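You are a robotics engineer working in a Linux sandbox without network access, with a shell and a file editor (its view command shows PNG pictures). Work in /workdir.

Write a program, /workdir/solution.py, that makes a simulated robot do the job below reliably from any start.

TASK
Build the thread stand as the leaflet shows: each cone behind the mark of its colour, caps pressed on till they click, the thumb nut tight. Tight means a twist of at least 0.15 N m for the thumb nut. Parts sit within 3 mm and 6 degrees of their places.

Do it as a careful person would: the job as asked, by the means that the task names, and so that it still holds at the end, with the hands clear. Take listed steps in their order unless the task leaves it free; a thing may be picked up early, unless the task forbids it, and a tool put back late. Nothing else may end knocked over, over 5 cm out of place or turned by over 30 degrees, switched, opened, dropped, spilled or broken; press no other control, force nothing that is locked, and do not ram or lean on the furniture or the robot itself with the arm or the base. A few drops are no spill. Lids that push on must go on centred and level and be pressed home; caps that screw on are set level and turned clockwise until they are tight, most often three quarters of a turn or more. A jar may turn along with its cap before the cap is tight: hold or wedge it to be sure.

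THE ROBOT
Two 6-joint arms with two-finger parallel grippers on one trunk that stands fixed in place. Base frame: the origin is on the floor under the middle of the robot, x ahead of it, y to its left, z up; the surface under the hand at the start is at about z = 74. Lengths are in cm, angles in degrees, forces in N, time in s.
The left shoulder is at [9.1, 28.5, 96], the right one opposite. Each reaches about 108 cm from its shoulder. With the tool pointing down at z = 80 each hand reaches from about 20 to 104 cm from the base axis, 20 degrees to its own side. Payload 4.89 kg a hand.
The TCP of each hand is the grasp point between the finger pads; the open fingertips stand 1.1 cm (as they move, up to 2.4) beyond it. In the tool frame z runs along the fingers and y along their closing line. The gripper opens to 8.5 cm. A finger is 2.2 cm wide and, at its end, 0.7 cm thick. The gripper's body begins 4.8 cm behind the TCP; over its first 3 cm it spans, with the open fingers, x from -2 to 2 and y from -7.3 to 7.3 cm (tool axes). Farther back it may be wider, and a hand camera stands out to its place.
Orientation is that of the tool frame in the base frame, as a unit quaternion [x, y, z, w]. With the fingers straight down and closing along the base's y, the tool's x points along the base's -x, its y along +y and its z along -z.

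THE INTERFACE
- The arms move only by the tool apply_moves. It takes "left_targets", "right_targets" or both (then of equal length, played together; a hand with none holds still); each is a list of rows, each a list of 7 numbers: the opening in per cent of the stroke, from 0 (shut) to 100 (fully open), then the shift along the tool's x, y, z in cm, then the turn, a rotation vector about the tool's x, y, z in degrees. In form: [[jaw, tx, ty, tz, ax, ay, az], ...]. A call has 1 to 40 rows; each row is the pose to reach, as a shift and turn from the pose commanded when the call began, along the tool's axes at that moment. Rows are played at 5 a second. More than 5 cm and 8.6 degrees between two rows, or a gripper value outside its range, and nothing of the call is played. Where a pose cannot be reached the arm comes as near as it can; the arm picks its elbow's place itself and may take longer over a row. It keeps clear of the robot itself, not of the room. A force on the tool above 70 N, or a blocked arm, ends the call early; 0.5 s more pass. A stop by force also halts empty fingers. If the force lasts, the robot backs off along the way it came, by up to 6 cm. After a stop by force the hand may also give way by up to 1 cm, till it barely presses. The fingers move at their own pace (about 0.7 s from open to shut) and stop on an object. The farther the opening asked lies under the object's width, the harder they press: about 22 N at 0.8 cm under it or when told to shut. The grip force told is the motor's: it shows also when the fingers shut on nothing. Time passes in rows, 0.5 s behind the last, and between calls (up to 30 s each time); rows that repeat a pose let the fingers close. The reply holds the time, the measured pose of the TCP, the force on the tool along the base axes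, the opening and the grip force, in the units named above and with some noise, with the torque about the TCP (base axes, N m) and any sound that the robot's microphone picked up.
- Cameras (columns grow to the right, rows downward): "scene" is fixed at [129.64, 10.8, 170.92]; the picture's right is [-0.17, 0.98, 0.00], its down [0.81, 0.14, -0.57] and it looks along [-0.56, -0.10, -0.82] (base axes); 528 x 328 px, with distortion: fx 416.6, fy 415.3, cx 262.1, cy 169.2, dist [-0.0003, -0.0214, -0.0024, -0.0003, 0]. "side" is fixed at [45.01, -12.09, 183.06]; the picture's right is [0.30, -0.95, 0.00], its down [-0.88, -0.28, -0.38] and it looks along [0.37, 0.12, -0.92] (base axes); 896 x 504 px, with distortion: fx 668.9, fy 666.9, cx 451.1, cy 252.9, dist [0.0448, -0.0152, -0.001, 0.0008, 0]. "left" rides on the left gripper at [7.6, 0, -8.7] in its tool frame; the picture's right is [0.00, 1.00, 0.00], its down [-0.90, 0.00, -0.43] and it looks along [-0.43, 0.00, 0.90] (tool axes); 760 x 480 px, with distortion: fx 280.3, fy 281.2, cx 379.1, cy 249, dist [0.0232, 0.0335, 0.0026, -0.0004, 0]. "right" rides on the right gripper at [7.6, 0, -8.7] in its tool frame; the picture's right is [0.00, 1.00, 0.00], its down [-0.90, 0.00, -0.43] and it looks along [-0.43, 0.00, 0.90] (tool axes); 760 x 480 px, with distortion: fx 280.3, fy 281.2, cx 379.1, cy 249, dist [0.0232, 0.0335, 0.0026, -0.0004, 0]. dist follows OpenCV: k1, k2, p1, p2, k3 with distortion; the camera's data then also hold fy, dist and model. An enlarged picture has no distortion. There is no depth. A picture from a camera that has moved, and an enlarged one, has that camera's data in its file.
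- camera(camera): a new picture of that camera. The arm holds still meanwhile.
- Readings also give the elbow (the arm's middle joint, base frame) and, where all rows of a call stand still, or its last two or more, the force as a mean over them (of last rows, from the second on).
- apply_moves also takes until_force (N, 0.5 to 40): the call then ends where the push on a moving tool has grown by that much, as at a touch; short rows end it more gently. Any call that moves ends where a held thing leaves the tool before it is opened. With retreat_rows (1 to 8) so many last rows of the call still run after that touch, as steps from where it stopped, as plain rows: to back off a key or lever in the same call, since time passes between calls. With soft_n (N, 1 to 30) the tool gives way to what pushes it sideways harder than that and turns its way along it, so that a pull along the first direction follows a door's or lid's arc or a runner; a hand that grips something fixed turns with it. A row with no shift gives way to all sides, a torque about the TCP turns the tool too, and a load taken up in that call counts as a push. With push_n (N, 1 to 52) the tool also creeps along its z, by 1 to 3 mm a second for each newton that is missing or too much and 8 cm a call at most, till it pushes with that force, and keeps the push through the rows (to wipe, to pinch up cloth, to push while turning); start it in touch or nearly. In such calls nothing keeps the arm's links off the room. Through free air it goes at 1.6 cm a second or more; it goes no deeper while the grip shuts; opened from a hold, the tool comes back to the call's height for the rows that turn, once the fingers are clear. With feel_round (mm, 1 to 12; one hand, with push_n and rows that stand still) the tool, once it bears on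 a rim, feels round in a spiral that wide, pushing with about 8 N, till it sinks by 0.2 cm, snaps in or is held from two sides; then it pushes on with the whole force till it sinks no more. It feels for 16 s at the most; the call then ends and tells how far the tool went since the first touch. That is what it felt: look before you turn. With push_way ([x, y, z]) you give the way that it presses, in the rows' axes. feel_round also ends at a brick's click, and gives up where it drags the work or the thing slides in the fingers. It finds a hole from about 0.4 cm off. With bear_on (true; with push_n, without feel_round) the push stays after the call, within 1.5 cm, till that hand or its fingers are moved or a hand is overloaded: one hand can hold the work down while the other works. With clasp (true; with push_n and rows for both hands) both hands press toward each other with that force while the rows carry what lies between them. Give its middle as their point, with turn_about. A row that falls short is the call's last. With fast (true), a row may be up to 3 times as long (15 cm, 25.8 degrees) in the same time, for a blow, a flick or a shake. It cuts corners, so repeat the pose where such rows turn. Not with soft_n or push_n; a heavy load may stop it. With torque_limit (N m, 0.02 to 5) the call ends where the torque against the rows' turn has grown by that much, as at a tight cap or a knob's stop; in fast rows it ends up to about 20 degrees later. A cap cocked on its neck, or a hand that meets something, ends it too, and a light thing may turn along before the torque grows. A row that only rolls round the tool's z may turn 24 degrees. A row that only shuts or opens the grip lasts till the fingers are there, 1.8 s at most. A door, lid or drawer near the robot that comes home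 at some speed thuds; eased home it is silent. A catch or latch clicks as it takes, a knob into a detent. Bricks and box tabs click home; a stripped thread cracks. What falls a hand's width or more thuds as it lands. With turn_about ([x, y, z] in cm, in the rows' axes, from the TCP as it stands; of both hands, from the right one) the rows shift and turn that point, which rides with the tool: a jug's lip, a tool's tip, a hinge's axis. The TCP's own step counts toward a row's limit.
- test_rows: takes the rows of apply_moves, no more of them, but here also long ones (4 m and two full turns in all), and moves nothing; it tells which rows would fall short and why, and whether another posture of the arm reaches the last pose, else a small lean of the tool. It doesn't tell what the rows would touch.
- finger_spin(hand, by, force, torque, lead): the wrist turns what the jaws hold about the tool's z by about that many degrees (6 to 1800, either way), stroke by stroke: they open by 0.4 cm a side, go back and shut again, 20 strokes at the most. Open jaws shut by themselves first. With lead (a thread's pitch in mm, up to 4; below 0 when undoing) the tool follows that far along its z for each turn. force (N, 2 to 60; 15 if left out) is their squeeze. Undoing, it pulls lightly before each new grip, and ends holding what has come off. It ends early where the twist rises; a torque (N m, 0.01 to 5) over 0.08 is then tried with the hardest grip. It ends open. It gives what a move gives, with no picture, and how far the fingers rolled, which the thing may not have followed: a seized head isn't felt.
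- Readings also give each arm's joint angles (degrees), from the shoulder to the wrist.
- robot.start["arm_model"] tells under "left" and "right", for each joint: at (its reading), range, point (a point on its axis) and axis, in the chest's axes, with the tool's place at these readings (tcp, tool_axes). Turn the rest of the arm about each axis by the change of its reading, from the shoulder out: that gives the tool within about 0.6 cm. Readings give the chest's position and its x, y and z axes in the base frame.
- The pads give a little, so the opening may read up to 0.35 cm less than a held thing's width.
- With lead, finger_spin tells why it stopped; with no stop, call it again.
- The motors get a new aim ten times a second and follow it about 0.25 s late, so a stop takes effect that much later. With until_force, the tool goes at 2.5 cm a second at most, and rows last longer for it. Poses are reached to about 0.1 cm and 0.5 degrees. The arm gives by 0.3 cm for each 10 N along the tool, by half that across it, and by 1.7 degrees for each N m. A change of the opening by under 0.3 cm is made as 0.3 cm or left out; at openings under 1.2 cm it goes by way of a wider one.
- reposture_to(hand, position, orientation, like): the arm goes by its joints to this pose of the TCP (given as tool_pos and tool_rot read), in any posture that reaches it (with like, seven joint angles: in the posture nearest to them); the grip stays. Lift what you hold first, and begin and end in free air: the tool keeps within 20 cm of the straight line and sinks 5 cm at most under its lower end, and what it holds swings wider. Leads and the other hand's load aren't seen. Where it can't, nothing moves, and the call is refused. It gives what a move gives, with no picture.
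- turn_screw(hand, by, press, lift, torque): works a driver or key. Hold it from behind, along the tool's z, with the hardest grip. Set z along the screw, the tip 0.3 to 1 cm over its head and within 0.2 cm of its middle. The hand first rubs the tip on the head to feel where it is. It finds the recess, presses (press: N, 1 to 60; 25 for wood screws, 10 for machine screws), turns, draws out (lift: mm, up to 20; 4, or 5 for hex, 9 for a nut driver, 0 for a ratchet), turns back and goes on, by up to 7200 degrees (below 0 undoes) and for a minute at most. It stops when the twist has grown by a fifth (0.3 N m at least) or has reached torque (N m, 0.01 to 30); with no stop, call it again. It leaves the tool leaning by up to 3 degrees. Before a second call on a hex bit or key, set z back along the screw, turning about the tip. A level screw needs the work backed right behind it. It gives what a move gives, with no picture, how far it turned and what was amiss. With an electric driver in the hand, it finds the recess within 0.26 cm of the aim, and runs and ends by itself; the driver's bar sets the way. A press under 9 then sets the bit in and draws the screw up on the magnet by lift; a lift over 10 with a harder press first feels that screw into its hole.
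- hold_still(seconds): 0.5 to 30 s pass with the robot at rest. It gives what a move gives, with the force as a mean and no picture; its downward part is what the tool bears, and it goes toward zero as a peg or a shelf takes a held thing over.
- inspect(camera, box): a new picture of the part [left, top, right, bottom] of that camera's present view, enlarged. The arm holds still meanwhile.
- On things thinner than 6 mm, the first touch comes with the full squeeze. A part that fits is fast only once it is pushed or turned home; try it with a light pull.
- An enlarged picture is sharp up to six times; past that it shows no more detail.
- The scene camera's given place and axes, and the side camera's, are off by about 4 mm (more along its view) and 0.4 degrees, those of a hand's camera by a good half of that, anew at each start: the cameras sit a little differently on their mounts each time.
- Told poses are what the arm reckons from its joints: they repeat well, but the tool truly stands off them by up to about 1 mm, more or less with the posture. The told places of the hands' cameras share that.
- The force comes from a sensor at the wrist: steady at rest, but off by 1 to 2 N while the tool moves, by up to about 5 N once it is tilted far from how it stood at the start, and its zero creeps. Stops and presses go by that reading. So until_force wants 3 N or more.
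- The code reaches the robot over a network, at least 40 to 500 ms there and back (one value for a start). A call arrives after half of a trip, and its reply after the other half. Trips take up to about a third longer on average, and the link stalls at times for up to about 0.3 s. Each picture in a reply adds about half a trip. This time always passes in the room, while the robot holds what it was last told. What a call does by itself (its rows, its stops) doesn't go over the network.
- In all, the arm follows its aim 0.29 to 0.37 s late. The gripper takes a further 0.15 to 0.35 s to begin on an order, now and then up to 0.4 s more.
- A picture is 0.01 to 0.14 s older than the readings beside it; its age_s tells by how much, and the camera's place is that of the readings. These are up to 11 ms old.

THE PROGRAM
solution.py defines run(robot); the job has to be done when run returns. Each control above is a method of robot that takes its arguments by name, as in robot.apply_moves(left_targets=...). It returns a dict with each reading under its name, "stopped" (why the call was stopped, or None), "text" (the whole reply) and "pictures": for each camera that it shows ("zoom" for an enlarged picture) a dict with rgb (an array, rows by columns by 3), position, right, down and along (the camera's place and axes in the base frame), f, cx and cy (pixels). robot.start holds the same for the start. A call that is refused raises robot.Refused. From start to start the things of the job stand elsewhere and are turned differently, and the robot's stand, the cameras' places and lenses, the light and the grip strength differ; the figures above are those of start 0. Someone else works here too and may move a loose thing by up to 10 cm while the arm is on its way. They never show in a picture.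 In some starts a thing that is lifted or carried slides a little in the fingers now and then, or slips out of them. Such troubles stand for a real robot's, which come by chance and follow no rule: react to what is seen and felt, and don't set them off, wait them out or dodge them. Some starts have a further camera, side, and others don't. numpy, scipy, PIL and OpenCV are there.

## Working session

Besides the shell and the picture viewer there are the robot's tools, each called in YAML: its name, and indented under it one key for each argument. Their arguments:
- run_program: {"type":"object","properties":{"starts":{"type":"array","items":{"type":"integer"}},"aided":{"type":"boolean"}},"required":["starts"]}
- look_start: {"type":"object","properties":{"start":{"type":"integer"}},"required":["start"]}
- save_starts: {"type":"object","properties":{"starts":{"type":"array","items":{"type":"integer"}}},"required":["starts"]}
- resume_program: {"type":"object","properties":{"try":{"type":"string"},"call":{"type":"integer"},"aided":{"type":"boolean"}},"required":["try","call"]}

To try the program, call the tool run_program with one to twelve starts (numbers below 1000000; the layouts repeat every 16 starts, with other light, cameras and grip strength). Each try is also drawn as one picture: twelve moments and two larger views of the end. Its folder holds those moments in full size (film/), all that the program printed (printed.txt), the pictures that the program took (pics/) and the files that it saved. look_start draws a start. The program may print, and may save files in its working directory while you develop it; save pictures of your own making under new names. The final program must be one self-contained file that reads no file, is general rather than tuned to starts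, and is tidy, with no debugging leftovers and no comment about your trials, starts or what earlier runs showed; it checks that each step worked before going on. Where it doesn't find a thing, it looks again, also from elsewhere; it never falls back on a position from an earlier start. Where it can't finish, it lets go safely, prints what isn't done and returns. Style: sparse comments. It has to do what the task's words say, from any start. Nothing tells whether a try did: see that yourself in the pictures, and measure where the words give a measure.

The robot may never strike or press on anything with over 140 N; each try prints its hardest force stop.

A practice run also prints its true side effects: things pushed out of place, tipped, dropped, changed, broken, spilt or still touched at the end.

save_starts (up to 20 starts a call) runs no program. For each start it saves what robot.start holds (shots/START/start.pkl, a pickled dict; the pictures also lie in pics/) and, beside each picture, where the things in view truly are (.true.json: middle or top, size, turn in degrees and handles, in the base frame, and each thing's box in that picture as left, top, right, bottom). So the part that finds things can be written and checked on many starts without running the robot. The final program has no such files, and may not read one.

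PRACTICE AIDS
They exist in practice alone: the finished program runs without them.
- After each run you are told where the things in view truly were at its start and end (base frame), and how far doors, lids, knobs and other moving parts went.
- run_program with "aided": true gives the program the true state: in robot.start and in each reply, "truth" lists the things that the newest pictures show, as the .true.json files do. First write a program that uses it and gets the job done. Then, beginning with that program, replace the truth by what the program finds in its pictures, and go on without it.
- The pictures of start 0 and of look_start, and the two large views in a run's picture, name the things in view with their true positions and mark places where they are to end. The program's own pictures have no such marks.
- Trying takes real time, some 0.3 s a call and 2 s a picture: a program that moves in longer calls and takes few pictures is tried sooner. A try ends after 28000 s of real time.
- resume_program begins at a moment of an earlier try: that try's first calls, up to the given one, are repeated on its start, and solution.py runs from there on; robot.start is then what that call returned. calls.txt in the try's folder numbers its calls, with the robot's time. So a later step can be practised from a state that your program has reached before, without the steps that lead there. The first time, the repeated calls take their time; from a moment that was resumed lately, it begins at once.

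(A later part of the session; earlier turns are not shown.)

```bash
cd /workdir && cat src/40_arm.py; cat src/60_top.py
```

```text
# ---------------------------------------------------------------- arms

def attitude(heading, lean):
    """Tool axes with the camera on the side of the heading and the fingers leaning that way."""
    return yawed(heading) @ rotation([0.0, -lean, 0.0]) @ np.diag([1.0, -1.0, -1.0])


def angles(axes):
    heading = np.degrees(np.arctan2(axes[0, 1], -axes[1, 1]))
    return heading, np.degrees(np.arctan2(axes[:, 2] @ yawed(heading)[:, 0], -axes[2, 2]))


def fingertip(gap):
    """How far the fingertips stand beyond the TCP."""
    return np.sqrt(5.715 ** 2 - (gap / 2 - 0.6) ** 2) - 3.298


def corner(gap, lean=LEAN):
    """The pads' lowest corner in the tool frame."""
    return np.array([-1.1 * np.sign(lean), 0.0, fingertip(gap)])


def pad_outline(gap):
    tip, rows = fingertip(gap), []
    for side in (1, -1):
        face = gap / 2 + 0.04
        inner, outer = side * (face + 0.14), side * (face + 0.65)
        rows += [line((1.1, inner, tip - 3.6), (1.1, inner, tip - 0.7), 16, -side),
                 line((1.1, outer, tip - 3.6), (1.1, outer, tip - 1.5), 12, side),
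                 line((1.1, inner, tip - 3.75), (1.1, outer, tip - 3.75), 16, side),
                 line((1.0, inner, tip - 0.23), (1.0, outer, tip - 0.23), 12),
                 line((0.5, side * face, tip), (-0.5, side * face, tip), 8),
                 line((-1.1, side * face, tip - 3.4), (-1.1, side * face, tip - 0.8), 16)]
    return np.vstack(rows)


def hand_balls(gap):
    """Balls (x, y, z, radius) in the tool frame that cover the hand."""
    tip, half = fingertip(gap), gap / 2
    shut = 1 - gap / STROKE
    knuckle = (half + 2.5, tip - 5.1)
    links = [((half + 0.35, tip - 0.3), (half + 0.35, tip - 3.5), 0.75, 0.4),
             ((half + 0.9, tip - 1.7), (half + 1.1, tip - 4.0), 0.4, 0.55),
             ((half + 0.9, tip - 4.3), knuckle, 0.8, 0.65),
             (knuckle, (6.2 - 0.7 * shut, -8.7 + 2.35 * shut), 0.8, 0.65),
             ((half + 0.75, tip - 4.45), (1.3, -7.75), 1.35, 0.65)]
    balls = [(x * wide, side * y, z, radius) for start, end, wide, radius in links
             for y, z in np.linspace(start, end, 6) for x in (-1, 0, 1) for side in (-1, 1)]
    balls += [(0, y, -8.2, 2.2) for y in (-2, 0, 2)] + [(0, 0, z, 4.3) for z in np.arange(-11.5, -27, -3)]
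    return np.array(balls + [(8.3, 0, -10.2, 2.6)])


class Arm:
    def __init__(self, robot, side):
        self.robot, self.side = robot, side
        self.outward = 1 if side == "left" else -1
        start = robot.start
        self.root = np.array(start["chest position"]) + start["arm_model"][side]["point"][0]
        self.read(start)
        self.opening = STROKE
        self.mount = np.zeros(6)
        self.held = self.source = None
        self.heard = ""
        picture = start["pictures"][side]
        self.lens = dict(picture, position=(picture["position"] - self.pos) @ self.axes,
                         **{name: picture[name] @ self.axes for name in ("right", "down", "along")})

    def read(self, reply):
        self.reply = reply
        self.pos = np.array(reply[self.side + "_tool_pos"], float)
        self.axes = Rotation.from_quat(reply[self.side + "_tool_rot"]).as_matrix()
        self.gap = reply[self.side + "_finger_gap"]
        self.force = np.array(reply.get(self.side + "_mean force", reply[self.side + "_ft_force"]))

    def twist(self, spot):
        """The torque on the tool about the upright through a spot, in N m."""
        return self.reply[self.side + "_wrist_torque"][2] + np.cross(self.pos - spot, self.force)[2] / 100.0

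    def holds(self):
        return self.held is not None and self.gap > GRIPS[self.held.kind].width - 0.6

    def level(self):
        """The height of the held part's underside."""
        return self.point(self.held.origin)[2]

    def point(self, local):
        return self.pos + self.axes @ local

    def local(self, part):
        return Part(part.kind, (part.origin - self.pos) @ self.axes, self.axes.T @ part.axes, part.colour)

    def reaches(self, pos, axes):
        """Whether the pose is in reach, with the wrist wound the way that it always is in this job."""
        bearing, stretch, roll = self.posture(pos, axes)
        return stretch > 1.2 and roll > 3.0 and 3.0 < self.outward * (self.wound(pos, axes) - bearing) < 300.0

    def posture(self, pos, axes):
        """The arm's bearing, the room left to its full stretch, and the room left to its last joint's stop."""
        wrist = pos - 24.2 * axes[:, 2] - self.root
        offset = np.arcsin(min(1.0, 13.4 / np.hypot(*wrist[:2])))
        bearing = np.degrees(np.arctan2(wrist[1], wrist[0]) + self.outward * offset)
        ahead, across = yawed(bearing).T[:2]
        link = unit(np.cross(axes[:, 2], across))
        forearm_end = wrist - 10.0 * link
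        roll = np.degrees(np.arccos(np.clip(-link @ axes[:, 0], -1, 1)))
        return bearing, 81.7 - np.hypot(forearm_end @ ahead, forearm_end[2]), 175.0 - roll

    def wound(self, pos, axes):
        """The heading, counted the way round that the wrist can turn."""
        bearing = self.posture(pos, axes)[0]
        return bearing + self.outward * ((self.outward * (angles(axes)[0] - bearing)) % 360.0)

    def leg(self, start, end, pace):
        (pos0, axes0), (pos1, axes1) = start, end
        first = np.array([self.wound(pos0, axes0), angles(axes0)[1]])
        last = np.array([self.wound(pos1, axes1), angles(axes1)[1]])
        twist0, twist1 = (Rotation.from_matrix(attitude(*a).T @ axes).as_rotvec(degrees=True)
                          for a, axes in ((first, axes0), (last, axes1)))
        turn = np.linalg.norm(last - first) + np.linalg.norm(twist1 - twist0)
        count = int(max(np.linalg.norm(pos1 - pos0) / pace, turn / 8.0)) + 1
        return [(pos0 + t * (pos1 - pos0), attitude(*(first + t * (last - first))) @ rotation(twist0 + t * (twist1 - twist0)))
                for t in np.arange(1, count + 1) / count]

    def send(self, rows, **options):
        rows = [[100.0 * gap / STROKE] + [float(v) for v in row] for gap, *row in rows]
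        self.read(self.robot.apply_moves(**{self.side + "_targets": rows}, **options))
        self.heard += " ".join(line for line in self.reply["text"].splitlines() if line.startswith("heard"))
        return self.reply["stopped"]

    def row(self, pos, axes, origin):
        turn = Rotation.from_matrix(origin[1].T @ axes).as_rotvec(degrees=True)
        return [self.opening, *((pos - origin[0]) @ origin[1]), *turn]

    def follow(self, *stations, pace=4.0, **options):
        """Moves through poses (position, axes); tells why it stopped short, if it did."""
        origin = (self.pos, self.axes)
        path = [pose for start, end in zip((origin,) + stations, stations) for pose in self.leg(start, end, pace)]
        while path:
            rows = list(itertools.takewhile(lambda row: np.linalg.norm(row[4:]) < 170,
                                            (self.row(*pose, origin) for pose in path[:39])))
            origin, path = path[len(rows) - 1], path[len(rows):]
            stopped = self.send(rows + rows[-1:], **options)
            if stopped:
                return stopped
        return None

    def move(self, *stations, pace=4.0):
        for _ in range(2):
            stopped = self.follow(*stations, pace=pace)
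            if stopped:
                raise Setback(f"the {self.side} arm was stopped: {stopped}")
            if np.linalg.norm(self.pos - stations[-1][0]) < 0.6:
                return
            stations = stations[-1:]
        raise Setback(f"the {self.side} arm did not get to its place")

    def settle(self, local, goal, axes, within=0.058):
        """Brings a point that rides with the tool as exactly over a goal as the arm's 1 mm steps allow."""
        for _ in range(5):
            askew = Rotation.from_matrix(self.axes.T @ axes).magnitude() > np.radians(0.55)
            miss = np.abs(self.point(local) - goal)
            if not askew and miss[:2].max() < within and miss[2] < 0.25:
                break
            aim = axes if askew else self.axes
            self.move((goal - aim @ local, aim), pace=2.0)

    def probe(self, shift, force, pace=0.5):
        """A straight move that ends at a touch; tells whether it did."""
        return self.follow((self.pos + shift, self.axes), pace=pace, until_force=force) is not None

    def nudge(self, shift):
        """Shifts the aim, whether or not the tool can follow."""
        return self.send([[self.opening, *(shift @ self.axes * min(k / 3, 1.0)), 0, 0, 0] for k in range(1, 6)])

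    def grip(self, gap):
        self.opening = float(np.clip(gap, 0.0, STROKE))
        self.send([[self.opening, 0, 0, 0, 0, 0, 0]] * 2)

    def take(self, part):
        """Shuts the fingers on a part; tells whether they hold it."""
        grip = GRIPS[part.kind]
        self.grip(grip.width - 1.0 if part.kind in SHAPES else 0.0)
        if abs(self.gap - grip.width) > 0.35:
            self.grip(grip.opening)
            return False
        self.held, self.source = self.local(part), (self.pos, self.axes)
        self.held.origin[1] = 0.0
        return True

    def look(self, points=None, margin=1.0):
        """A picture from the hand, enlarged around these points if there are any."""
        if points is None:
            return View(self.robot.camera(camera=self.side)["pictures"][self.side], self.mount)
        lens = View(self.lens, self.mount)
        local = (np.atleast_2d(points) - self.pos) @ self.axes
        uv = lens.pixels(local)
        size = np.array(lens.rgb.shape[1::-1], float)
        share = np.clip(np.max((np.ptp(uv, axis=0) + 2 * margin * lens.scale(local.mean(0))) / size), 1 / 6, 0.95)
        low = np.clip((uv.min(0) + uv.max(0) - share * size) / 2, 0, (1 - share) * size)
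        box = [int(v) for v in np.r_[low, low + share * size]]
        return View(self.robot.inspect(camera=self.side, box=box)["pictures"]["zoom"], self.mount)

    def calibrate(self):
        """Measures how the camera truly sits, from the open fingers in its picture."""
        pads = pad_outline(STROKE)
        view = self.look(placed(pads, self.pos, self.axes)[:, :3], 0.8)
        shifts = grid(*[(0.8, 0.08)] * 3)
        shift = shifts[edge_scores(view, pads, self.pos + shifts, self.axes).argmax()]
        x, found = fit_outline(view, lambda x: placed(pads, self.pos + x[:3], rotation(x[3:]) @ self.axes),
                               np.r_[shift, 0, 0, 0], [0.3] * 3 + [0.15] * 3, (6, 4, 3, 2))
        if found > 0.6:
            back = rotation(-x[3:])
            eye = self.pos + back @ (view.eye - self.pos - x[:3])
            self.mount = np.r_[(eye - view.eye) @ view.axes, -x[3:] @ view.axes]
        return found > 0.6


class Finisher(Builder):
    def locate(self, kind, outline, level):
        """Finds the mast or the guide where it lies; gives its origin and its turn."""
        guess = self.lying.get(kind, self.on_stand(-18.0, 0.0, level))
        for shift in ((0, 0), (-5, 0), (0, 12), (0, -12), (8, 0)):
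            middle = guess + at(shift, 0.0)
            arm = self.right if middle[1] < 15.0 else self.left
            view = self.overlook(arm, middle, (12.0, 21.0), 10.0)
            origin, yaw, quality = find_level(view, outline, level, middle - [20, 28, 0], middle + [20, 28, 0],
                                              np.arange(0.0, 360.0, 2.0))
            note("locate", kind, origin, yaw, quality)
            if quality > 0.55:
                self.lying[kind] = origin + yawed(yaw) @ outline[:, :3].mean(0)
                return origin, yaw
        raise Setback(f"the {kind} was not found")

    def best_grip(self, leans, poses):
        """The arm and the lean with the most reach to spare in all the poses that go with a lean."""
        def spare(option):
            arm, lean = option
            return min(min(arm.posture(*pose)[1], 4.0 + arm.posture(*pose)[2]) for pose in poses(lean))

        return max(itertools.product(self.arms, leans), key=spare)

    def pick_lying(self, arm, part, outline, yaw, spot, turn, lean):
        """Grips a lying part at a spot in its own frame, with the heading turned against its x axis."""
        grip = GRIPS[part.kind]
        self.call(arm)
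        arm.opening = grip.opening
        pose = gripping(part.origin + yawed(yaw) @ spot, yaw + turn, grip.width, lean)
        arm.move((arm.pos, pose[1]), raised(pose, 8.0))
        if arm.probe(raised(pose, 4.0)[0] - arm.pos, 4.0):
            raise Setback("something is in the way of the hand")
        view = arm.look(placed(outline, part.origin, yawed(yaw))[:, :3], 2.0)
        origin, yaw, found = find_near(view, outline, part.origin, yaw, ((3.0, 0.1), (3.0, 0.1), (0, 1)), (0.2, 0.2, 0.1, 1.0))
        note("take", origin, yaw, found)
        if found < 0.5 or apart(origin, part.origin) > 1.5:
            raise Setback(f"the {part.kind} is no longer in its place")
        goal = origin + yawed(yaw) @ spot
        arm.settle(corner(grip.width, lean), goal + 2.0 * UP, attitude(yaw + turn, lean))
        if (arm.probe(goal - arm.point(corner(grip.width, lean)), 4.0)
                or not arm.take(Part(part.kind, origin, yawed(yaw) @ part.axes))):
            raise Setback(f"the {part.kind} could not be gripped")
        arm.move((arm.pos + 3.0 * UP, arm.axes), pace=1.0)

    def sight_socket(self, arm, socket, attempt):
        """Looks along the held mast at the socket; gives the socket's mouth, or None if that isn't seen."""
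        hover = (2.5, 4.5, 3.5)[attempt % 3]
        self.rise(arm, SOCKET_TOP + 1.0)
        axes = self.upright(arm, 180.0 + self.yaw)
        arm.move((socket + hover * UP - axes @ arm.held.origin, axes), pace=2.0)
        held, share = fit_held(arm.look(), arm)
        if share < 0.5:
            return None
        arm.held = held
        view = arm.look([socket, socket + (hover + 2.5) * UP], 1.5)
        arm.held, _ = fit_held(view, arm, search=False)
        socket, _, quality = find_level(view, SOCKET, SOCKET_TOP, socket - 3.0, socket + 3.0, [self.yaw], 0.04)
        note("socket", socket, quality)
        return socket if quality > 0.45 else None

    def fit_mast(self):
        origin, yaw = self.locate("mast", MAST, FLOOR + 0.6)
        socket, spot = self.on_stand(SOCKET_BEHIND, 0.0, SOCKET_TOP), np.array([12.8, 0.0, -0.45])
        arm, lean = self.best_grip([45.0], lambda lean: (
            gripping(origin + yawed(yaw) @ spot + 8.0 * UP, yaw + 180.0, 1.2, lean),
            gripping(at(socket, CLEAR + 12.8), self.yaw + 180.0, 1.2, lean - 90.0)))
        mast = Part("mast", origin, np.array([[0.0, 0, 1], [0, -1, 0], [1, 0, 0]]))
        self.pick_lying(arm, mast, MAST, yaw, spot, 180.0, lean)
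        arm.move((at(arm.pos, CLEAR + 13.0), arm.axes), pace=2.0)
        axes = self.upright(arm, 180.0 + self.yaw)
        arm.move((self.on_stand(-12.0, 0.0, CLEAR + 1.0) - axes @ arm.held.origin, axes), pace=3.0)
        self.carry(arm, socket, axes)
        mouth = self.enter(arm, functools.partial(self.sight_socket, arm, socket), socket, 180.0 + self.yaw, 0.7)
        if not self.lower(arm, at(mouth, SEATS["mast"])) and arm.level() > SEATS["mast"] + 1.2:
            raise Setback("the mast sticks in its socket")
        arm.held = None
        arm.grip(3.0)
        arm.move((arm.pos - 7.0 * arm.axes[:, 2], arm.axes), pace=2.0)
        self.uprights.append((SOCKET_BEHIND, 0.0, 0.9, STUD_TOP))
        self.safe_height = STUD_TOP + 2.0

    def fit_guide(self):
        origin, yaw = self.locate("guide", GUIDE, FLOOR)
        top, spot = self.on_stand(SOCKET_BEHIND, 0.0, STUD_TOP), np.array([0.0, 0.0, 0.25])
        arm, lean = self.best_grip(np.arange(24.0, 41.0, 2.0), lambda lean: (
            gripping(origin + 8.0 * UP, yaw, 2.2, lean), gripping(top + 2.0 * UP, self.yaw, 2.2, lean)))
        bearing = arm.posture(*gripping(top, self.yaw, 2.2, lean))[0]
        heading = bearing + arm.outward * max(arm.outward * (self.yaw - bearing), 0.0)
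        while arm.posture(*gripping(top, heading, 2.2, lean))[2] < 1.5:
            heading += 0.5 * arm.outward
        note("guide grip", arm.side, lean, heading, self.yaw)
        self.pick_lying(arm, Part("guide", origin), GUIDE_MIDDLE, yaw, spot, 0.0, lean)
        self.vacated.append(origin - 3.0 * yawed(yaw)[:, 0])
        self.rise(arm, FLOOR + 8.0)
        axes = self.upright(arm, heading + 4.0 * arm.outward)
        arm.move((self.on_stand(-20.0, 0.0, self.safe_height) - axes @ arm.held.origin, axes), pace=3.0)
        sight = functools.partial(self.sight, arm, top, heading, 2.8, functools.partial(find_stud, TENON, self.yaw))
        mouth = self.enter(arm, sight, top, heading, 1.75)
        if not self.lower(arm, at(mouth, SEATS["guide"])):
            raise Setback("the guide sticks on the mast")
        self.release(arm)
        self.uprights += [(0.0, y, 1.0, SEATS["guide"] + 1.3) for y in np.arange(-12.5, 13.0)]

    def set_nut(self):
        seat = self.on_stand(SOCKET_BEHIND - 0.3, 0.0, SEATS["nut"])
        arm = self.fetch("nut", None, seat + 0.7 * UP)
        heading, top = self.approach(arm, "nut", seat + 0.7 * UP)[1], at(seat, STUD_TOP)
        sight = functools.partial(self.sight, arm, top, heading, 3.4, functools.partial(find_stud, CROWN, self.yaw))
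        mouth = self.enter(arm, sight, top, heading, 0.3)
        self.release(arm)
        self.nut_seat = at(mouth, seat[2])

    def tighten_nut(self):
        """Runs the nut down in strokes about the stud, the camera under the hand, as the wrist turns farthest so."""
        shape, lean = SHAPES["nut"], -42.0
        spot = self.nut_seat + 0.4 * UP

        def pose(heading, rise=0.0):
            return gripping(spot + rise * UP, heading, shape.width, lean)

        def arc(end):
            start = angles(arm.axes)[0] % 360.0
            return [pose(h) for h in np.linspace(start, end, int(abs(end - start) / 7.5) + 2)[1:]]

        ranges = {arm: [h for h in self.yaw + np.arange(105.0, 256.0) if arm.reaches(*pose(h, 2.0))] for arm in self.arms}
        arm = max(ranges, key=lambda arm: len(ranges[arm]))
        if len(ranges[arm]) < 50:
            raise GiveUp("the nut is out of reach")
        low, high = ranges[arm][0], ranges[arm][-1]
        middle = (low + high) / 2
        self.call(arm)
        arm.opening = shape.opening
        pos, axes = pose(middle, 5.0)
        arm.move((pos - 15.0 * unit(at(axes[:, 2], 0.0)), axes), (pos, axes))
        if arm.probe(-5.0 * UP, 5.0):
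            raise Setback("something is in the way at the nut")
        turned = 0.0
        while turned < 14 * 360.0:
            start = high - 7.0 * (int(turned / (high - low)) % 3)
            arm.move(*arc(start))
            rest = arm.twist(spot)
            arm.grip(0.0)
            if abs(arm.gap - shape.width) > 0.35:
                raise GiveUp("the nut is no longer on the stud")
            twists = []
            for turn in np.arange(8.0, 45.0, 3.0):
                arm.move(*arc(start - turn))
                twists.append(arm.twist(spot) - rest)
                if not 0.07 < twists[-1] < TIGHT + 0.06:
                    break
            note("twists", turned, np.array(twists))
            if max(twists) > TIGHT:
                arm.grip(shape.opening)
                arm.move(*arc(middle))
                if self.sits(arm, "nut", self.nut_seat):
                    return
                turned += 360.0
                continue
            arm.follow(*arc(low), torque_limit=0.5)
            turned += high - low
            arm.grip(shape.opening)
        raise GiveUp("the nut does not get tight")


class Job(Finisher):
    def steps(self):
        stacking = [(f"the {kind} on pin {index + 1}", functools.partial(self.thread_on, kind, index))
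                    for kind in ("cup", "holder", "cone", "cap") for index in (0, 3, 1, 2)]
        return [("finding the parts", self.prepare), *stacking, ("the mast", self.fit_mast),
                ("the thread guide", self.fit_guide), ("the thumb nut", self.set_nut),
                ("tightening the thumb nut", self.tighten_nut)]

    def prepare(self):
        for arm in self.arms:
            arm.calibrate()
        for arm in self.arms:
            self.park(arm)
        self.locate_stand()
        self.survey()

    def put_back(self, arm):
        """Returns the held part to where it was taken."""
        pos, axes = arm.source
        self.rise(arm)
        above = at(pos, arm.pos[2])
        if arm.held.kind not in SHAPES:
            arm.move((above, arm.axes), pace=3.0)
        arm.move((above, axes), pace=3.0)
        arm.probe(pos - 0.5 * UP - arm.pos, 4.0)
        self.release(arm)

    def let_go(self):
        for arm in self.arms:
            if arm.holds():
                self.put_back(arm)
            arm.held = None
            if arm.pos[2] < self.safe_height + 1.0:
                arm.grip(max(arm.opening, arm.gap + 1.2))
            self.park(arm)

    def attempt(self, step):
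        for count in range(5):
            try:
                if count:
                    self.let_go()
                    self.locate_stand()
                    self.survey()
                return step()
            except Setback as setback:
                print(f"Trying again: {setback}.")
                note("SETBACK", setback)
        raise GiveUp("five attempts failed")


def run(robot):
    job = Job(robot)
    steps = job.steps()
    try:
        while steps:
            note("=====", steps[0][0])
            job.attempt(steps[0][1])
            steps.pop(0)
            checkpoint(job, str(len(steps)))
    except (GiveUp, robot.Refused) as reason:
        print(f"Stopped: {reason}. Not done: {', '.join(name for name, _ in steps)}.")
    try:
        job.let_go()
    except (Setback, robot.Refused) as reason:
        print(f"The hands are not clear: {reason}.")
    if not steps:
        print("The thread stand is built.")
```

```bash
cd /workdir && cat src/50_job.py
```

```text
# ---------------------------------------------------------------- the job

def room(points, columns):
    """How far each point is from the nearest of some upright columns (x, y, radius, top)."""
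    x, y, radius, top = np.array(columns, float).T
    points = points[..., None, :]
    beside = np.hypot(points[..., 0] - x, points[..., 1] - y) - radius
    return np.hypot(np.maximum(beside, 0), np.maximum(points[..., 2] - top, 0)).min(-1)


def gripping(spot, heading, width, lean=LEAN):
    """The pose that has the pads' lowest corner at a spot."""
    axes = attitude(heading, lean)
    return spot - axes @ corner(width, lean), axes


def raised(pose, rise):
    return pose[0] + rise * UP, pose[1]


class Bench:
    """What is known of the table, and the ways of looking at it."""

    def __init__(self, robot):
        self.robot = robot
        self.arms = self.left, self.right = Arm(robot, "left"), Arm(robot, "right")
        self.origin = self.yaw = self.colours = self.nut_seat = None
        self.loose, self.vacated = [], []
        self.stacks = [[] for _ in PIN_PLACES]
        self.uprights = [(SOCKET_BEHIND, 0.0, 1.7, SOCKET_TOP)]
        self.safe_height = CLEAR
        self.lying = {}

    def on_stand(self, x, y, z):
        return at(self.origin + yawed(self.yaw) @ [x, y, 0.0], z)

    def fixed_columns(self):
        columns = [(*self.on_stand(x, y, 0)[:2], radius, top) for x, y, radius, top in self.uprights]
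        for y, stack in zip(PIN_PLACES, self.stacks):
            xy = self.on_stand(0, y, 0)[:2]
            columns += [(*xy, 0.3, PIN_TOP)] + [(*xy, radius, SEATS[kind] + height) for kind in stack
                                                for radius, height in SHAPES[kind].columns]
        return columns

    def columns(self):
        return self.fixed_columns() + [(*part.origin[:2], radius, part.origin[2] + height) for part in self.loose
                                       for radius, height in SHAPES[part.kind].columns]

    def clearance(self, pose, gap, spot):
        """The room around the hand, leaving out what stands at the spot where it works."""
        balls = hand_balls(gap)
        others = [column for column in self.columns() if apart(column, spot) > 1.0]
        return np.min(room(pose[0] + balls[:, :3] @ pose[1].T, others) - balls[:, 3])

    def approach(self, arm, kind, origin):
        """The best heading to hold a round part at this place, with a mark for it; None if there is none."""
        shape, options = SHAPES[kind], []
        for heading in np.arange(-80.0, 81.0, 4.0):
            pose = gripping(origin + shape.grip_height * UP, heading, shape.width)
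            above = raised(pose, self.safe_height - origin[2])
            if arm.reaches(*pose) and arm.reaches(*above):
                bearing, stretch, _ = arm.posture(*above)
                clearance = self.clearance(pose, shape.opening, origin)
                if clearance > 0.1:
                    options.append((min(clearance, 1.2) + 0.1 * min(stretch, 5.0)
                                    - 0.01 * abs(heading - bearing - 18 * arm.outward), heading))
        return max(options, default=None)

    def rise(self, arm, height=None):
        """Lifts the hand straight up till the fingers and what they hold are above a height."""
        height = height or self.safe_height
        lowest = arm.point(corner(arm.gap, angles(arm.axes)[1]))[2]
        if arm.held:
            lowest = min(lowest, arm.level())
        if lowest < height - 0.3:
            arm.move((arm.pos + (height - lowest) * UP, arm.axes), pace=2.0)

    def park(self, arm):
        home = np.array([54.0, 48.0 * arm.outward, 104.0])
        if np.linalg.norm(arm.pos - home) > 2.0:
            self.rise(arm)
            arm.move((home, attitude(35.0 * arm.outward, 15.0)))

    def call(self, arm):
        self.park(self.right if arm is self.left else self.left)
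        self.rise(arm)

    def overlook(self, arm, middle, half, turn=15.0):
        """An enlarged picture of a part of the table, from well above it."""
        self.call(arm)
        arm.opening = STROKE
        eye = at(middle, TABLE + 20.0 + 1.1 * half[0])
        for back in np.arange(0.0, 40.0, 2.0):
            axes = attitude(arm.posture(eye, attitude(0, 0))[0] + turn * arm.outward, 15.0 + back)
            pos = eye - back * at(unit((eye - arm.root)[:2]), 0) - axes @ arm.lens["position"]
            if arm.reaches(pos, axes):
                break
        arm.move((pos, axes))
        return arm.look([at(middle, FLOOR) + [x * half[0], y * half[1], 0] for x in (-1, 1) for y in (-1, 1)], 2.0)

    def in_sight(self, arm, view, part):
        """Whether the picture shows a part whole, not hidden by the fingers or the stand."""
        shape = SHAPES[part.kind]
        points = part.origin + np.vstack([ring(*row, 6)[:, :3] for row in shape.profile])
        rays = unit(points - view.eye)
        balls = hand_balls(arm.gap)[:-7]
        centres = arm.pos + balls[:, :3] @ arm.axes.T - view.eye
        misses = np.linalg.norm(np.cross(centres[:, None], rays), axis=2) - 0.6 * balls[:, 3:]
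        return view.shows(points).all() and misses.min() > 0 and not self.behind_stand(view, part)

    def behind_stand(self, view, part):
        top = part.origin + SHAPES[part.kind].height * UP
        x, y, _ = (part.origin - self.origin) @ yawed(self.yaw)
        return (room(np.linspace(top, view.eye, 60), self.fixed_columns()).min() == 0
                or (x > -4.0 and abs(y) < 15.5) or (x > 9.0 and abs(y) < 25.0))

    def notice(self, arm, view, middle, half):
        """Brings the list of loose parts up to date from a picture."""
        seen = [part for part in find_parts(view, middle[:2] - half, middle[:2] + half)
                if not self.behind_stand(view, part)]
        self.loose = seen + [part for part in self.loose
                             if not any(apart(part.origin, new.origin) < 2.0 for new in seen)
                             and not (np.all(np.abs(part.origin - middle)[:2] < np.array(half) - 0.5)
                                      and self.in_sight(arm, view, part))]

    def scan(self, arm, middle, half=(11.5, 11.5), turn=15.0):
        self.notice(arm, self.overlook(arm, middle, half, turn), middle, half)

    def locate_stand(self):
        for arm, y in ((self.right, -6.0), (self.left, 8.0), (self.right, -20.0)):
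            middle = np.array([84.0, y, DECK])
            view = self.overlook(arm, middle, (14.0, 26.0))
            origin, yaw, quality = find_level(view, np.vstack([MARKS, RIM]), DECK, middle - [16, 34, 0],
                                              middle + [24, 34, 0], np.arange(-20.0, 20.5))
            self.origin, self.yaw = origin, yaw
            self.colours = [colour_name(view.colour(self.on_stand(-3.75, y, DECK) + ring(0.3)[:, :3])) for y in PIN_PLACES]
            if quality > 0.45 and set(self.colours) == set(HUES):
                return
        raise GiveUp("the stand with its four marks was not found")

    def survey(self, turn=15.0):
        for arm in (self.right, self.left):
            self.scan(arm, self.on_stand(-9.0, 33.0 * arm.outward, FLOOR), (17.0, 19.0), turn)


class Builder(Bench):
    def choose(self, kind, colour, seat):
        """The part to fetch, the arm for it and its heading, and the arm that can set the part in its seat."""
        placers = {arm: self.approach(arm, kind, seat) for arm in self.arms}
        options = []
        for part, picker, placer in itertools.product(self.loose, self.arms, self.arms):
            if part.kind == kind and part.colour == colour and placers[placer]:
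                pick = self.approach(picker, kind, part.origin)
                if pick:
                    side = picker.outward * (part.origin[1] + seat[1] - 2 * self.origin[1])
                    options.append((pick[0] + placers[placer][0] + 0.05 * side + 10.0 * (picker is placer),
                                    part, picker, pick[1], placer))
        return max(options, key=lambda option: option[0])[1:] if options else None

    def fetch(self, kind, colour, seat):
        """Gets a part into a hand that can set it in its seat, and gives that arm."""
        looked, surveys = None, 0
        for _ in range(12):
            choice = self.choose(kind, colour, seat)
            if not choice:
                if surveys == 2:
                    break
                surveys += 1
                self.survey(15.0 + 20.0 * surveys)
                continue
            part, picker, heading, placer = choice
            if looked is None or looked[0] is not picker or apart(looked[1], part.origin) > 3.0:
                self.scan(picker, part.origin)
                looked = picker, part.origin
            elif not self.pick(picker, part, heading):
                looked = None
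            elif picker is placer:
                return picker
            else:
                self.hand_over(picker, placer)
        raise Setback(f"no {kind} could be picked up")

    def pick(self, arm, part, heading):
        shape = SHAPES[part.kind]
        pose = gripping(part.origin + shape.grip_height * UP, heading, shape.width)
        arm.opening = shape.opening
        arm.move(raised(pose, self.safe_height - part.origin[2]))
        if arm.probe(raised(pose, shape.height + 1.5 - shape.grip_height)[0] - arm.pos, 4.0):
            return False
        view = arm.look(part.origin + UP * [[0.0], [shape.height]], shape.radius + 1.5)
        seen = [new for new in find_parts(view, part.origin - 4.5, part.origin + 4.5)
                if (new.kind, new.colour) == (part.kind, part.colour) and apart(new.origin, part.origin) < 1.5]
        if not seen:
            self.loose.remove(part)
            self.scan(arm, part.origin)
            return False
        part.origin, _ = fit_part(view, part.kind, seen[0].origin, (0.2, 0.2, 0.3), (8, 5, 3, 2))
        part.origin[2] = np.clip(part.origin[2], TABLE, FLOOR)
        spot = part.origin + shape.grip_height * UP
        arm.settle(corner(shape.width), at(spot, part.origin[2] + shape.height + 1.0), pose[1], 0.08)
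        if arm.probe(spot - arm.point(corner(shape.width)), 4.0) or not arm.take(part):
            return False
        self.loose.remove(part)
        self.vacated.append(part.origin)
        self.rise(arm)
        return True

    def release(self, arm):
        opening = GRIPS[arm.held.kind].opening
        arm.held = None
        arm.grip(opening)
        self.rise(arm)

    def upright(self, arm, heading):
        """Tool axes with this heading that make the held part stand upright."""
        axis = arm.held.axes[:, 2]
        return attitude(heading, np.degrees(np.arctan2(axis[0], -axis[2])))

    def carry(self, arm, goal, axes):
        """Takes the held part, at a safe height, till its origin is over a goal."""
        self.rise(arm)
        arm.move((at(goal, max(goal[2], self.safe_height)) - axes @ arm.held.origin, axes), pace=3.0)
        if not arm.holds():
            raise Setback("a part slipped out of the fingers")

    def set_down(self, arm, spot):
        held = arm.held
        self.carry(arm, spot, self.upright(arm, self.approach(arm, held.kind, spot)[1]))
        arm.probe(spot - 0.6 * UP - arm.point(held.origin), 3.0)
        self.loose.append(Part(held.kind, spot, colour=held.colour))
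        self.release(arm)

    def hand_over(self, arm, other):
        """Sets the held part down at a free place that the other arm reaches."""
        kind, options = arm.held.kind, []
        for spot in self.vacated:
            ways = [self.approach(a, kind, spot) for a in (arm, other)]
            if all(ways) and room(spot, self.columns()) > 4.5:
                options.append((ways[0][0] + ways[1][0], spot))
        if not options:
            raise Setback(f"there is no free place to hand over a {kind}")
        self.set_down(arm, max(options, key=lambda option: option[0])[1])

    def sight(self, arm, top, heading, back, finder, attempt):
        """Looks past the held part at the pin or stud that it goes on; gives its top, or None if that isn't seen."""
        self.carry(arm, top - (back + 0.4 * (attempt % 3)) * yawed(heading)[:, 0], self.upright(arm, heading))
        origin, axes = arm.point(arm.held.origin), arm.axes @ arm.held.axes
        outline = placed(GRIPS[arm.held.kind].outline(origin, axes, arm.point(arm.lens["position"])), origin, axes)
        view = arm.look(np.vstack([top + ring(1.2)[:, :3], outline[:, :3]]), 0.7)
        held, share = fit_held(view, arm)
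        top, found = finder(view, top)
        note("sight", held.origin - arm.held.origin, np.degrees(np.arctan2(held.axes[0, 2], -held.axes[2, 2])), share, top, found)
        if share < 0.25 or found < 0.35:
            return None
        arm.held = held
        return top

    def enter(self, arm, sight, mouth, heading, depth):
        """Aims the held part by sight and pushes it on lightly, till it has gone some way past the mouth."""
        for attempt, shift in enumerate(((0, 0), (0, 0), (0.12, 0), (-0.12, 0), (0, 0.12), (0, -0.12))):
            seen = sight(attempt)
            if seen is not None:
                aim = seen + yawed(heading) @ at(shift, 0.0)
                arm.settle(arm.held.origin, aim + 0.6 * UP, self.upright(arm, heading))
                arm.heard = ""
                arm.probe(-(depth + 0.85) * UP, 9.0 if depth > 0.5 else 5.0, 0.25)
                note("entered", attempt, arm.point(arm.held.origin) - seen)
                if arm.level() < mouth[2] - depth:
                    return aim
        raise Setback(f"the {arm.held.kind} did not go on")

    def lower(self, arm, seat):
        """Slides the held part down to its seat; tells whether it got there."""
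        for force in (5.0, 9.0, 14.0):
            arm.probe(seat - 0.4 * UP - arm.point(arm.held.origin), force)
            note("seated", arm.held.kind, arm.point(arm.held.origin) - seat)
            if arm.level() < seat[2] + 0.4:
                return True
            if not arm.holds():
                break
        return False

    def sits(self, arm, kind, seat):
        """Whether a picture shows the part in its seat."""
        shape = SHAPES[kind]
        origin, found = find_seated(arm.look(seat + UP * [[0.0], [shape.height]], shape.radius + 1.0), kind, seat)
        note("sits", kind, origin - seat, found)
        return found > 0.3 and origin[2] < seat[2] + 0.4

    def press_home(self, arm):
        """Pushes the held cap down, easing any sideways load, till it clicks."""
        rest, pushed = arm.force, np.zeros(3)
        for _ in range(12):
            load = arm.force - rest
            if "snap" in arm.heard or load[2] > 52.0:
                break
            step = at(np.clip(0.012 * load[:2], -0.1, 0.1), -0.45)
            if arm.nudge(step):
                return "snap" in arm.heard
            pushed += step
        arm.nudge(-pushed * np.clip((arm.force - rest)[2] / 15.0 / max(-pushed[2], 0.1), 0.0, 1.0))
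        return "snap" in arm.heard

    def thread_on(self, kind, index):
        seat = self.on_stand(0, PIN_PLACES[index], SEATS[kind])
        arm = self.fetch(kind, self.colours[index] if kind == "cone" else None, seat)
        heading = self.approach(arm, kind, seat)[1]
        top, back = at(seat, PIN_TOP), SHAPES[kind].radius + 1.0 + 0.25 * SHAPES[kind].height
        sight = functools.partial(self.sight, arm, top, heading, back, find_pin)
        seat = at(self.enter(arm, sight, top, heading, 0.55), seat[2])
        felt = self.lower(arm, seat)
        if kind == "cap":
            felt = self.press_home(arm)
            note("click", felt, arm.point(arm.held.origin) - seat)
        self.release(arm)
        if not self.sits(arm, kind, seat) and not felt:
            raise GiveUp(f"a {kind} did not get down to its seat")
        self.stacks[index].append(kind)
```

```bash
cd /workdir && cat build.sh log_tail.py full.py hv.py ck.sh ctx.sh lg.sh st.py sh.py ed.py; ls runs
```

```text
#!/bin/bash
# usage: build.sh [dev tail files]
cd /workdir; cat src/[0-9]*.py "$@" > solution.py; python3 -m py_compile solution.py


import pickle as _pk
_LOG=open('log.txt','w'); _PICS=[]
np.set_printoptions(precision=2,suppress=True,linewidth=200)
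def note(*a):
    _LOG.write(' '.join(('%.2f'%x if isinstance(x,float) else str(x)) for x in a)+'\n'); _LOG.flush()
_read=Arm.read
def _rd(self,reply):
    _read(self,reply)
    import sys as _s
    f=_s._getframe(1); names=[]
    while f and len(names)<4:
        if f.f_code.co_name not in ('send','follow'): names.append(f.f_code.co_name)
        f=f.f_back
    extra=[l[:160] for l in reply['text'].split('\n') if not l.startswith(('left_','right_','chest','clock','left joints','right joints'))]
    extra=[('TOUCH' if 'changed by as much' in l else l) for l in extra]
    note('  .',reply['clock'],self.side[0],'<'.join(names[:3]),self.pos,np.round(angles(self.axes),1),'g',self.gap,'F',np.round(self.force,1),'T',reply[self.side+'_wrist_torque'][2],'q7',reply[self.side+'_joint angles'][6],*extra)
Arm.read=_rd
_look=Arm.look
def _lk(self,*a,**k):
    import sys as _s
    v=_look(self,*a,**k)
    who=_s._getframe(1).f_code.co_name
    note('  PIC',len(_PICS),self.side,who)
    _PICS.append(dict(who=who,side=self.side,pos=self.pos,axes=self.axes,gap=self.gap,mount=self.mount.copy(),pic=v.picture,held=self.held and Part(self.held.kind,self.held.origin.copy(),self.held.axes.copy(),self.held.colour)))
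    return v
Arm.look=_lk
_vi=View.__init__
def _v(self,picture,*a,**k):
    _vi(self,picture,*a,**k); self.picture=picture
View.__init__=_v
def dump():
    out=[]
    for p in _PICS:
        q=dict(p); q['pic']={k:(v if k!='rgb' else cv2.imencode('.jpg',v,[1,95])[1]) for k,v in p['pic'].items()}
        if q['held'] is not None and not isinstance(q['held'],(tuple,np.ndarray)): q['held']=dict(vars(q['held']))
        out.append(q)
    _pk.dump(out,open('views.pkl','wb'))
class Counted:
    def __init__(s,r,n=0): s.r=r; s.n=n; s.start=r.start; s.Refused=r.Refused
    def __getattr__(s,k):
        f=getattr(s.r,k)
        def g(**kw):
            s.n+=1; return f(**kw)
        return g
def _plain(o):
    if isinstance(o,Part): return ('__part',o.kind,o.origin,o.axes,o.colour)
    if isinstance(o,list): return [_plain(x) for x in o]
    return o
def _rich(o):
    if isinstance(o,tuple) and len(o) and isinstance(o[0],str) and o[0]=='__part': return Part(*o[1:])
    if isinstance(o,list): return [_rich(x) for x in o]
    return o
def checkpoint(job,name):
    st={k:_plain(v) for k,v in vars(job).items() if k not in('robot','arms','left','right')}
    arms=[{k:_plain(v) for k,v in vars(a).items() if k not in('robot','reply')} for a in job.arms]
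    for a in arms: a['lens']=dict(a['lens'],rgb=None)
    _pk.dump((st,arms,job.robot.n),open(f'ck_{name}.pkl','wb')); note('CHECKPOINT',name,job.robot.n)
def restore(robot,blob,cls):
    import base64
    st,arms,n=_pk.loads(base64.b64decode(blob)); robot=Counted(robot,n)
    job=cls.__new__(cls); vars(job).update({k:_rich(v) for k,v in st.items()}); job.robot=robot; job.arms=[]
    for d in arms:
        a=Arm.__new__(Arm); vars(a).update({k:_rich(v) for k,v in d.items()}); a.robot=robot; a.lens['rgb']=np.zeros((480,760,3),np.uint8); job.arms.append(a)
    job.arms=job.left,job.right=tuple(job.arms)
    return job
def guarded(f):
    def run(robot):
        import traceback
        try: f(robot)
        except Exception: print(traceback.format_exc()[-700:]); note(traceback.format_exc())
        dump()
    return run
_run=run
@guarded
def run(robot): _run(Counted(robot))
# hv.py run:k ... overlay prior (magenta) and fit (cyan) of the held part
from dev import *
ims=[]; C={}
for a in sys.argv[1:]:
    run,k=a.split(':'); run=glob.glob(f'runs/{run}')[0][5:] if '_' in run else glob.glob(f'runs/*_start{run}')[-1][5:]
    P=C.setdefault(run,None) or load(run); C[run]=P
    p=P[int(k)]; v=vw(p); arm=FakeArm(p); g=GRIPS[arm.held.kind]
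    h,f=fit_held(v,arm); os_=[]
    for q in (arm.held,h):
        o,ax=arm.point(q.origin),arm.axes@q.axes; os_.append(placed(g.outline(o,ax,v.eye),o,ax))
    uv=v.pixels(np.vstack(os_)[:,:3]); c=(uv.min(0)+uv.max(0))/2; r=np.ptp(uv,axis=0).max()/2+20
    s=min(3,460/(2*r)); im=draw(v,os_,gain=.6,scale=s)
    M=np.float32([[1,0,230-c[0]*s],[0,1,230-c[1]*s]]); ims.append(cv2.warpAffine(im,M,(460,460)))
mont(ims,'v/a.png',3,size=1,labels=sys.argv[1:])
#!/bin/bash
# ck.sh run name -> ck_tail.py
echo "BLOB='$(base64 -w0 /workdir/runs/$1/ck_$2.pkl)'" > /workdir/ck_tail.py; grep "CHECKPOINT $2 " /workdir/runs/$1/log.txt
#!/bin/bash
# ctx.sh run pattern before after
sed 's/<run<run//; s/<run//; s/<attempt//; s/q7 \([-0-9]*\)\.[0-9]*/q\1/; s/  */ /g; s/; the commanded.*//' /workdir/runs/$1/log.txt | grep -B${3:-4} -A${4:-0} -- "$2" | cut -c1-${5:-160}
#!/bin/bash
# lg.sh run [tail n]
sed 's/<run<run//; s/<run//; s/q7 \([-0-9]*\)\.[0-9]*/q\1/; s/  */ /g' /workdir/runs/$1/log.txt | tail -${2:-40} | cut -c1-${3:-170}
import sys,glob,re,numpy as np,collections
np.set_printoptions(precision=2,suppress=True,linewidth=200)
S=collections.defaultdict(list)
def nums(l): return [float(x) for x in re.findall(r'-?\d+\.?\d*(?:e-?\d+)?',l)]
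for d in sorted(glob.glob(f'runs/{sys.argv[1]}_*')):
    L=open(d+'/log.txt').read().split('\n'); step=''; kind=''; out=[]; clock=0
    for i,l in enumerate(L):
        if l.startswith('  . '): clock=nums(l)[0]
        if l.startswith('====='): step=l[6:]; kind=step.split()[-1] if 'pin' not in step else step.split()[1]
        elif l.startswith('held'):
            n=nums(l); x=n[6:12]; S['held '+l.split()[1]].append(n[-1])
            if max(abs(x[0]),abs(x[2]))>.25 or abs(x[4])>2: out.append(f'{clock:.0f} {step}: slide {x[0]:.2f} {x[2]:.2f} sw {x[4]:.1f} f {n[-1]:.2f}')
        elif l.startswith('sight'): S['top '+kind].append(nums(l)[-1])
        elif l.startswith('socket'): S['socket'].append(nums(l)[-1])
        elif l.startswith('take'): S['take '+kind].append(nums(l)[-1])
        elif l.startswith('locate'): S['locate '+kind].append(nums(l)[-1])
        elif l.startswith('sits'):
            n=nums(l); S['sits f '+kind].append(n[-1]); S['sits z '+kind].append(n[2])
            if n[-1]<.3 or n[2]>.4: out.append(f'{clock:.0f} {step}: {l}')
        elif l.startswith('seated'):
            n=nums(l); S['seated '+kind].append(n[2])
            if n[2]>.4: out.append(f'{clock:.0f} {step}: {l}')
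        elif l.startswith('entered'):
            if nums(l)[0]>0: out.append(f'{clock:.0f} {step}: {l}')
        elif l.startswith('click False') or l.startswith('SETBACK') or 'Error' in l: out.append(f'{clock:.0f} {step}: {l[:110]}')
        elif l.startswith('twists'):
            n=nums(l)
            if len(n)>2 or n[1]>.2: out.append(f'{clock:.0f} {l}')
            else: S['free twist'].append(n[1])
        if 'heard' in l and 'snap' not in l: out.append(f'{clock:.0f} {step}: '+l[l.index('heard'):][:60])
    print(d[5:]); [print('   ',o) for o in out]
if len(sys.argv)>2:
  for k in sorted(S): a=np.array(S[k]); print(f'{k:16s} n{len(a):3d} min {a.min():.2f} p10 {np.percentile(a,10):.2f} med {np.median(a):.2f} max {a.max():.2f}')
from dev import *
P=load(sys.argv[1]); ks=[int(k) for k in sys.argv[2].split(',')]
size=float(sys.argv[3]) if len(sys.argv)>3 else 1
mont([np.uint8(255*(P[k]['pic']['rgb']/255)**.75) for k in ks],'v/a.png',2 if size>.7 else 3,size=size,labels=[f"{k} {P[k]['who']}" for k in ks])
def sub(f,a,b,n=1):
    f='/workdir/src/'+f if '/' not in f else f
    s=open(f).read(); assert a in s,(f,a); open(f,'w').write(s.replace(a,b,n))
def cut(f,a,b,new):
    f='/workdir/src/'+f if '/' not in f else f
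    s=open(f).read(); i=s.index(a); j=s.index(b,i) if b else len(s); open(f,'w').write(s[:i]+new+s[j:])
002_start0
003_start0
004_start1
004_start13
004_start2
004_start3
004_start5
004_start8
005_start0
006_start0
007_start0
007_start2
008_start0
009_start0
010_start0
011_start0
012_start0
013_start0
014_start0
015_start0
016_start160
016_start161
016_start162
016_start163
016_start164
016_start165
016_start167
016_start172
```

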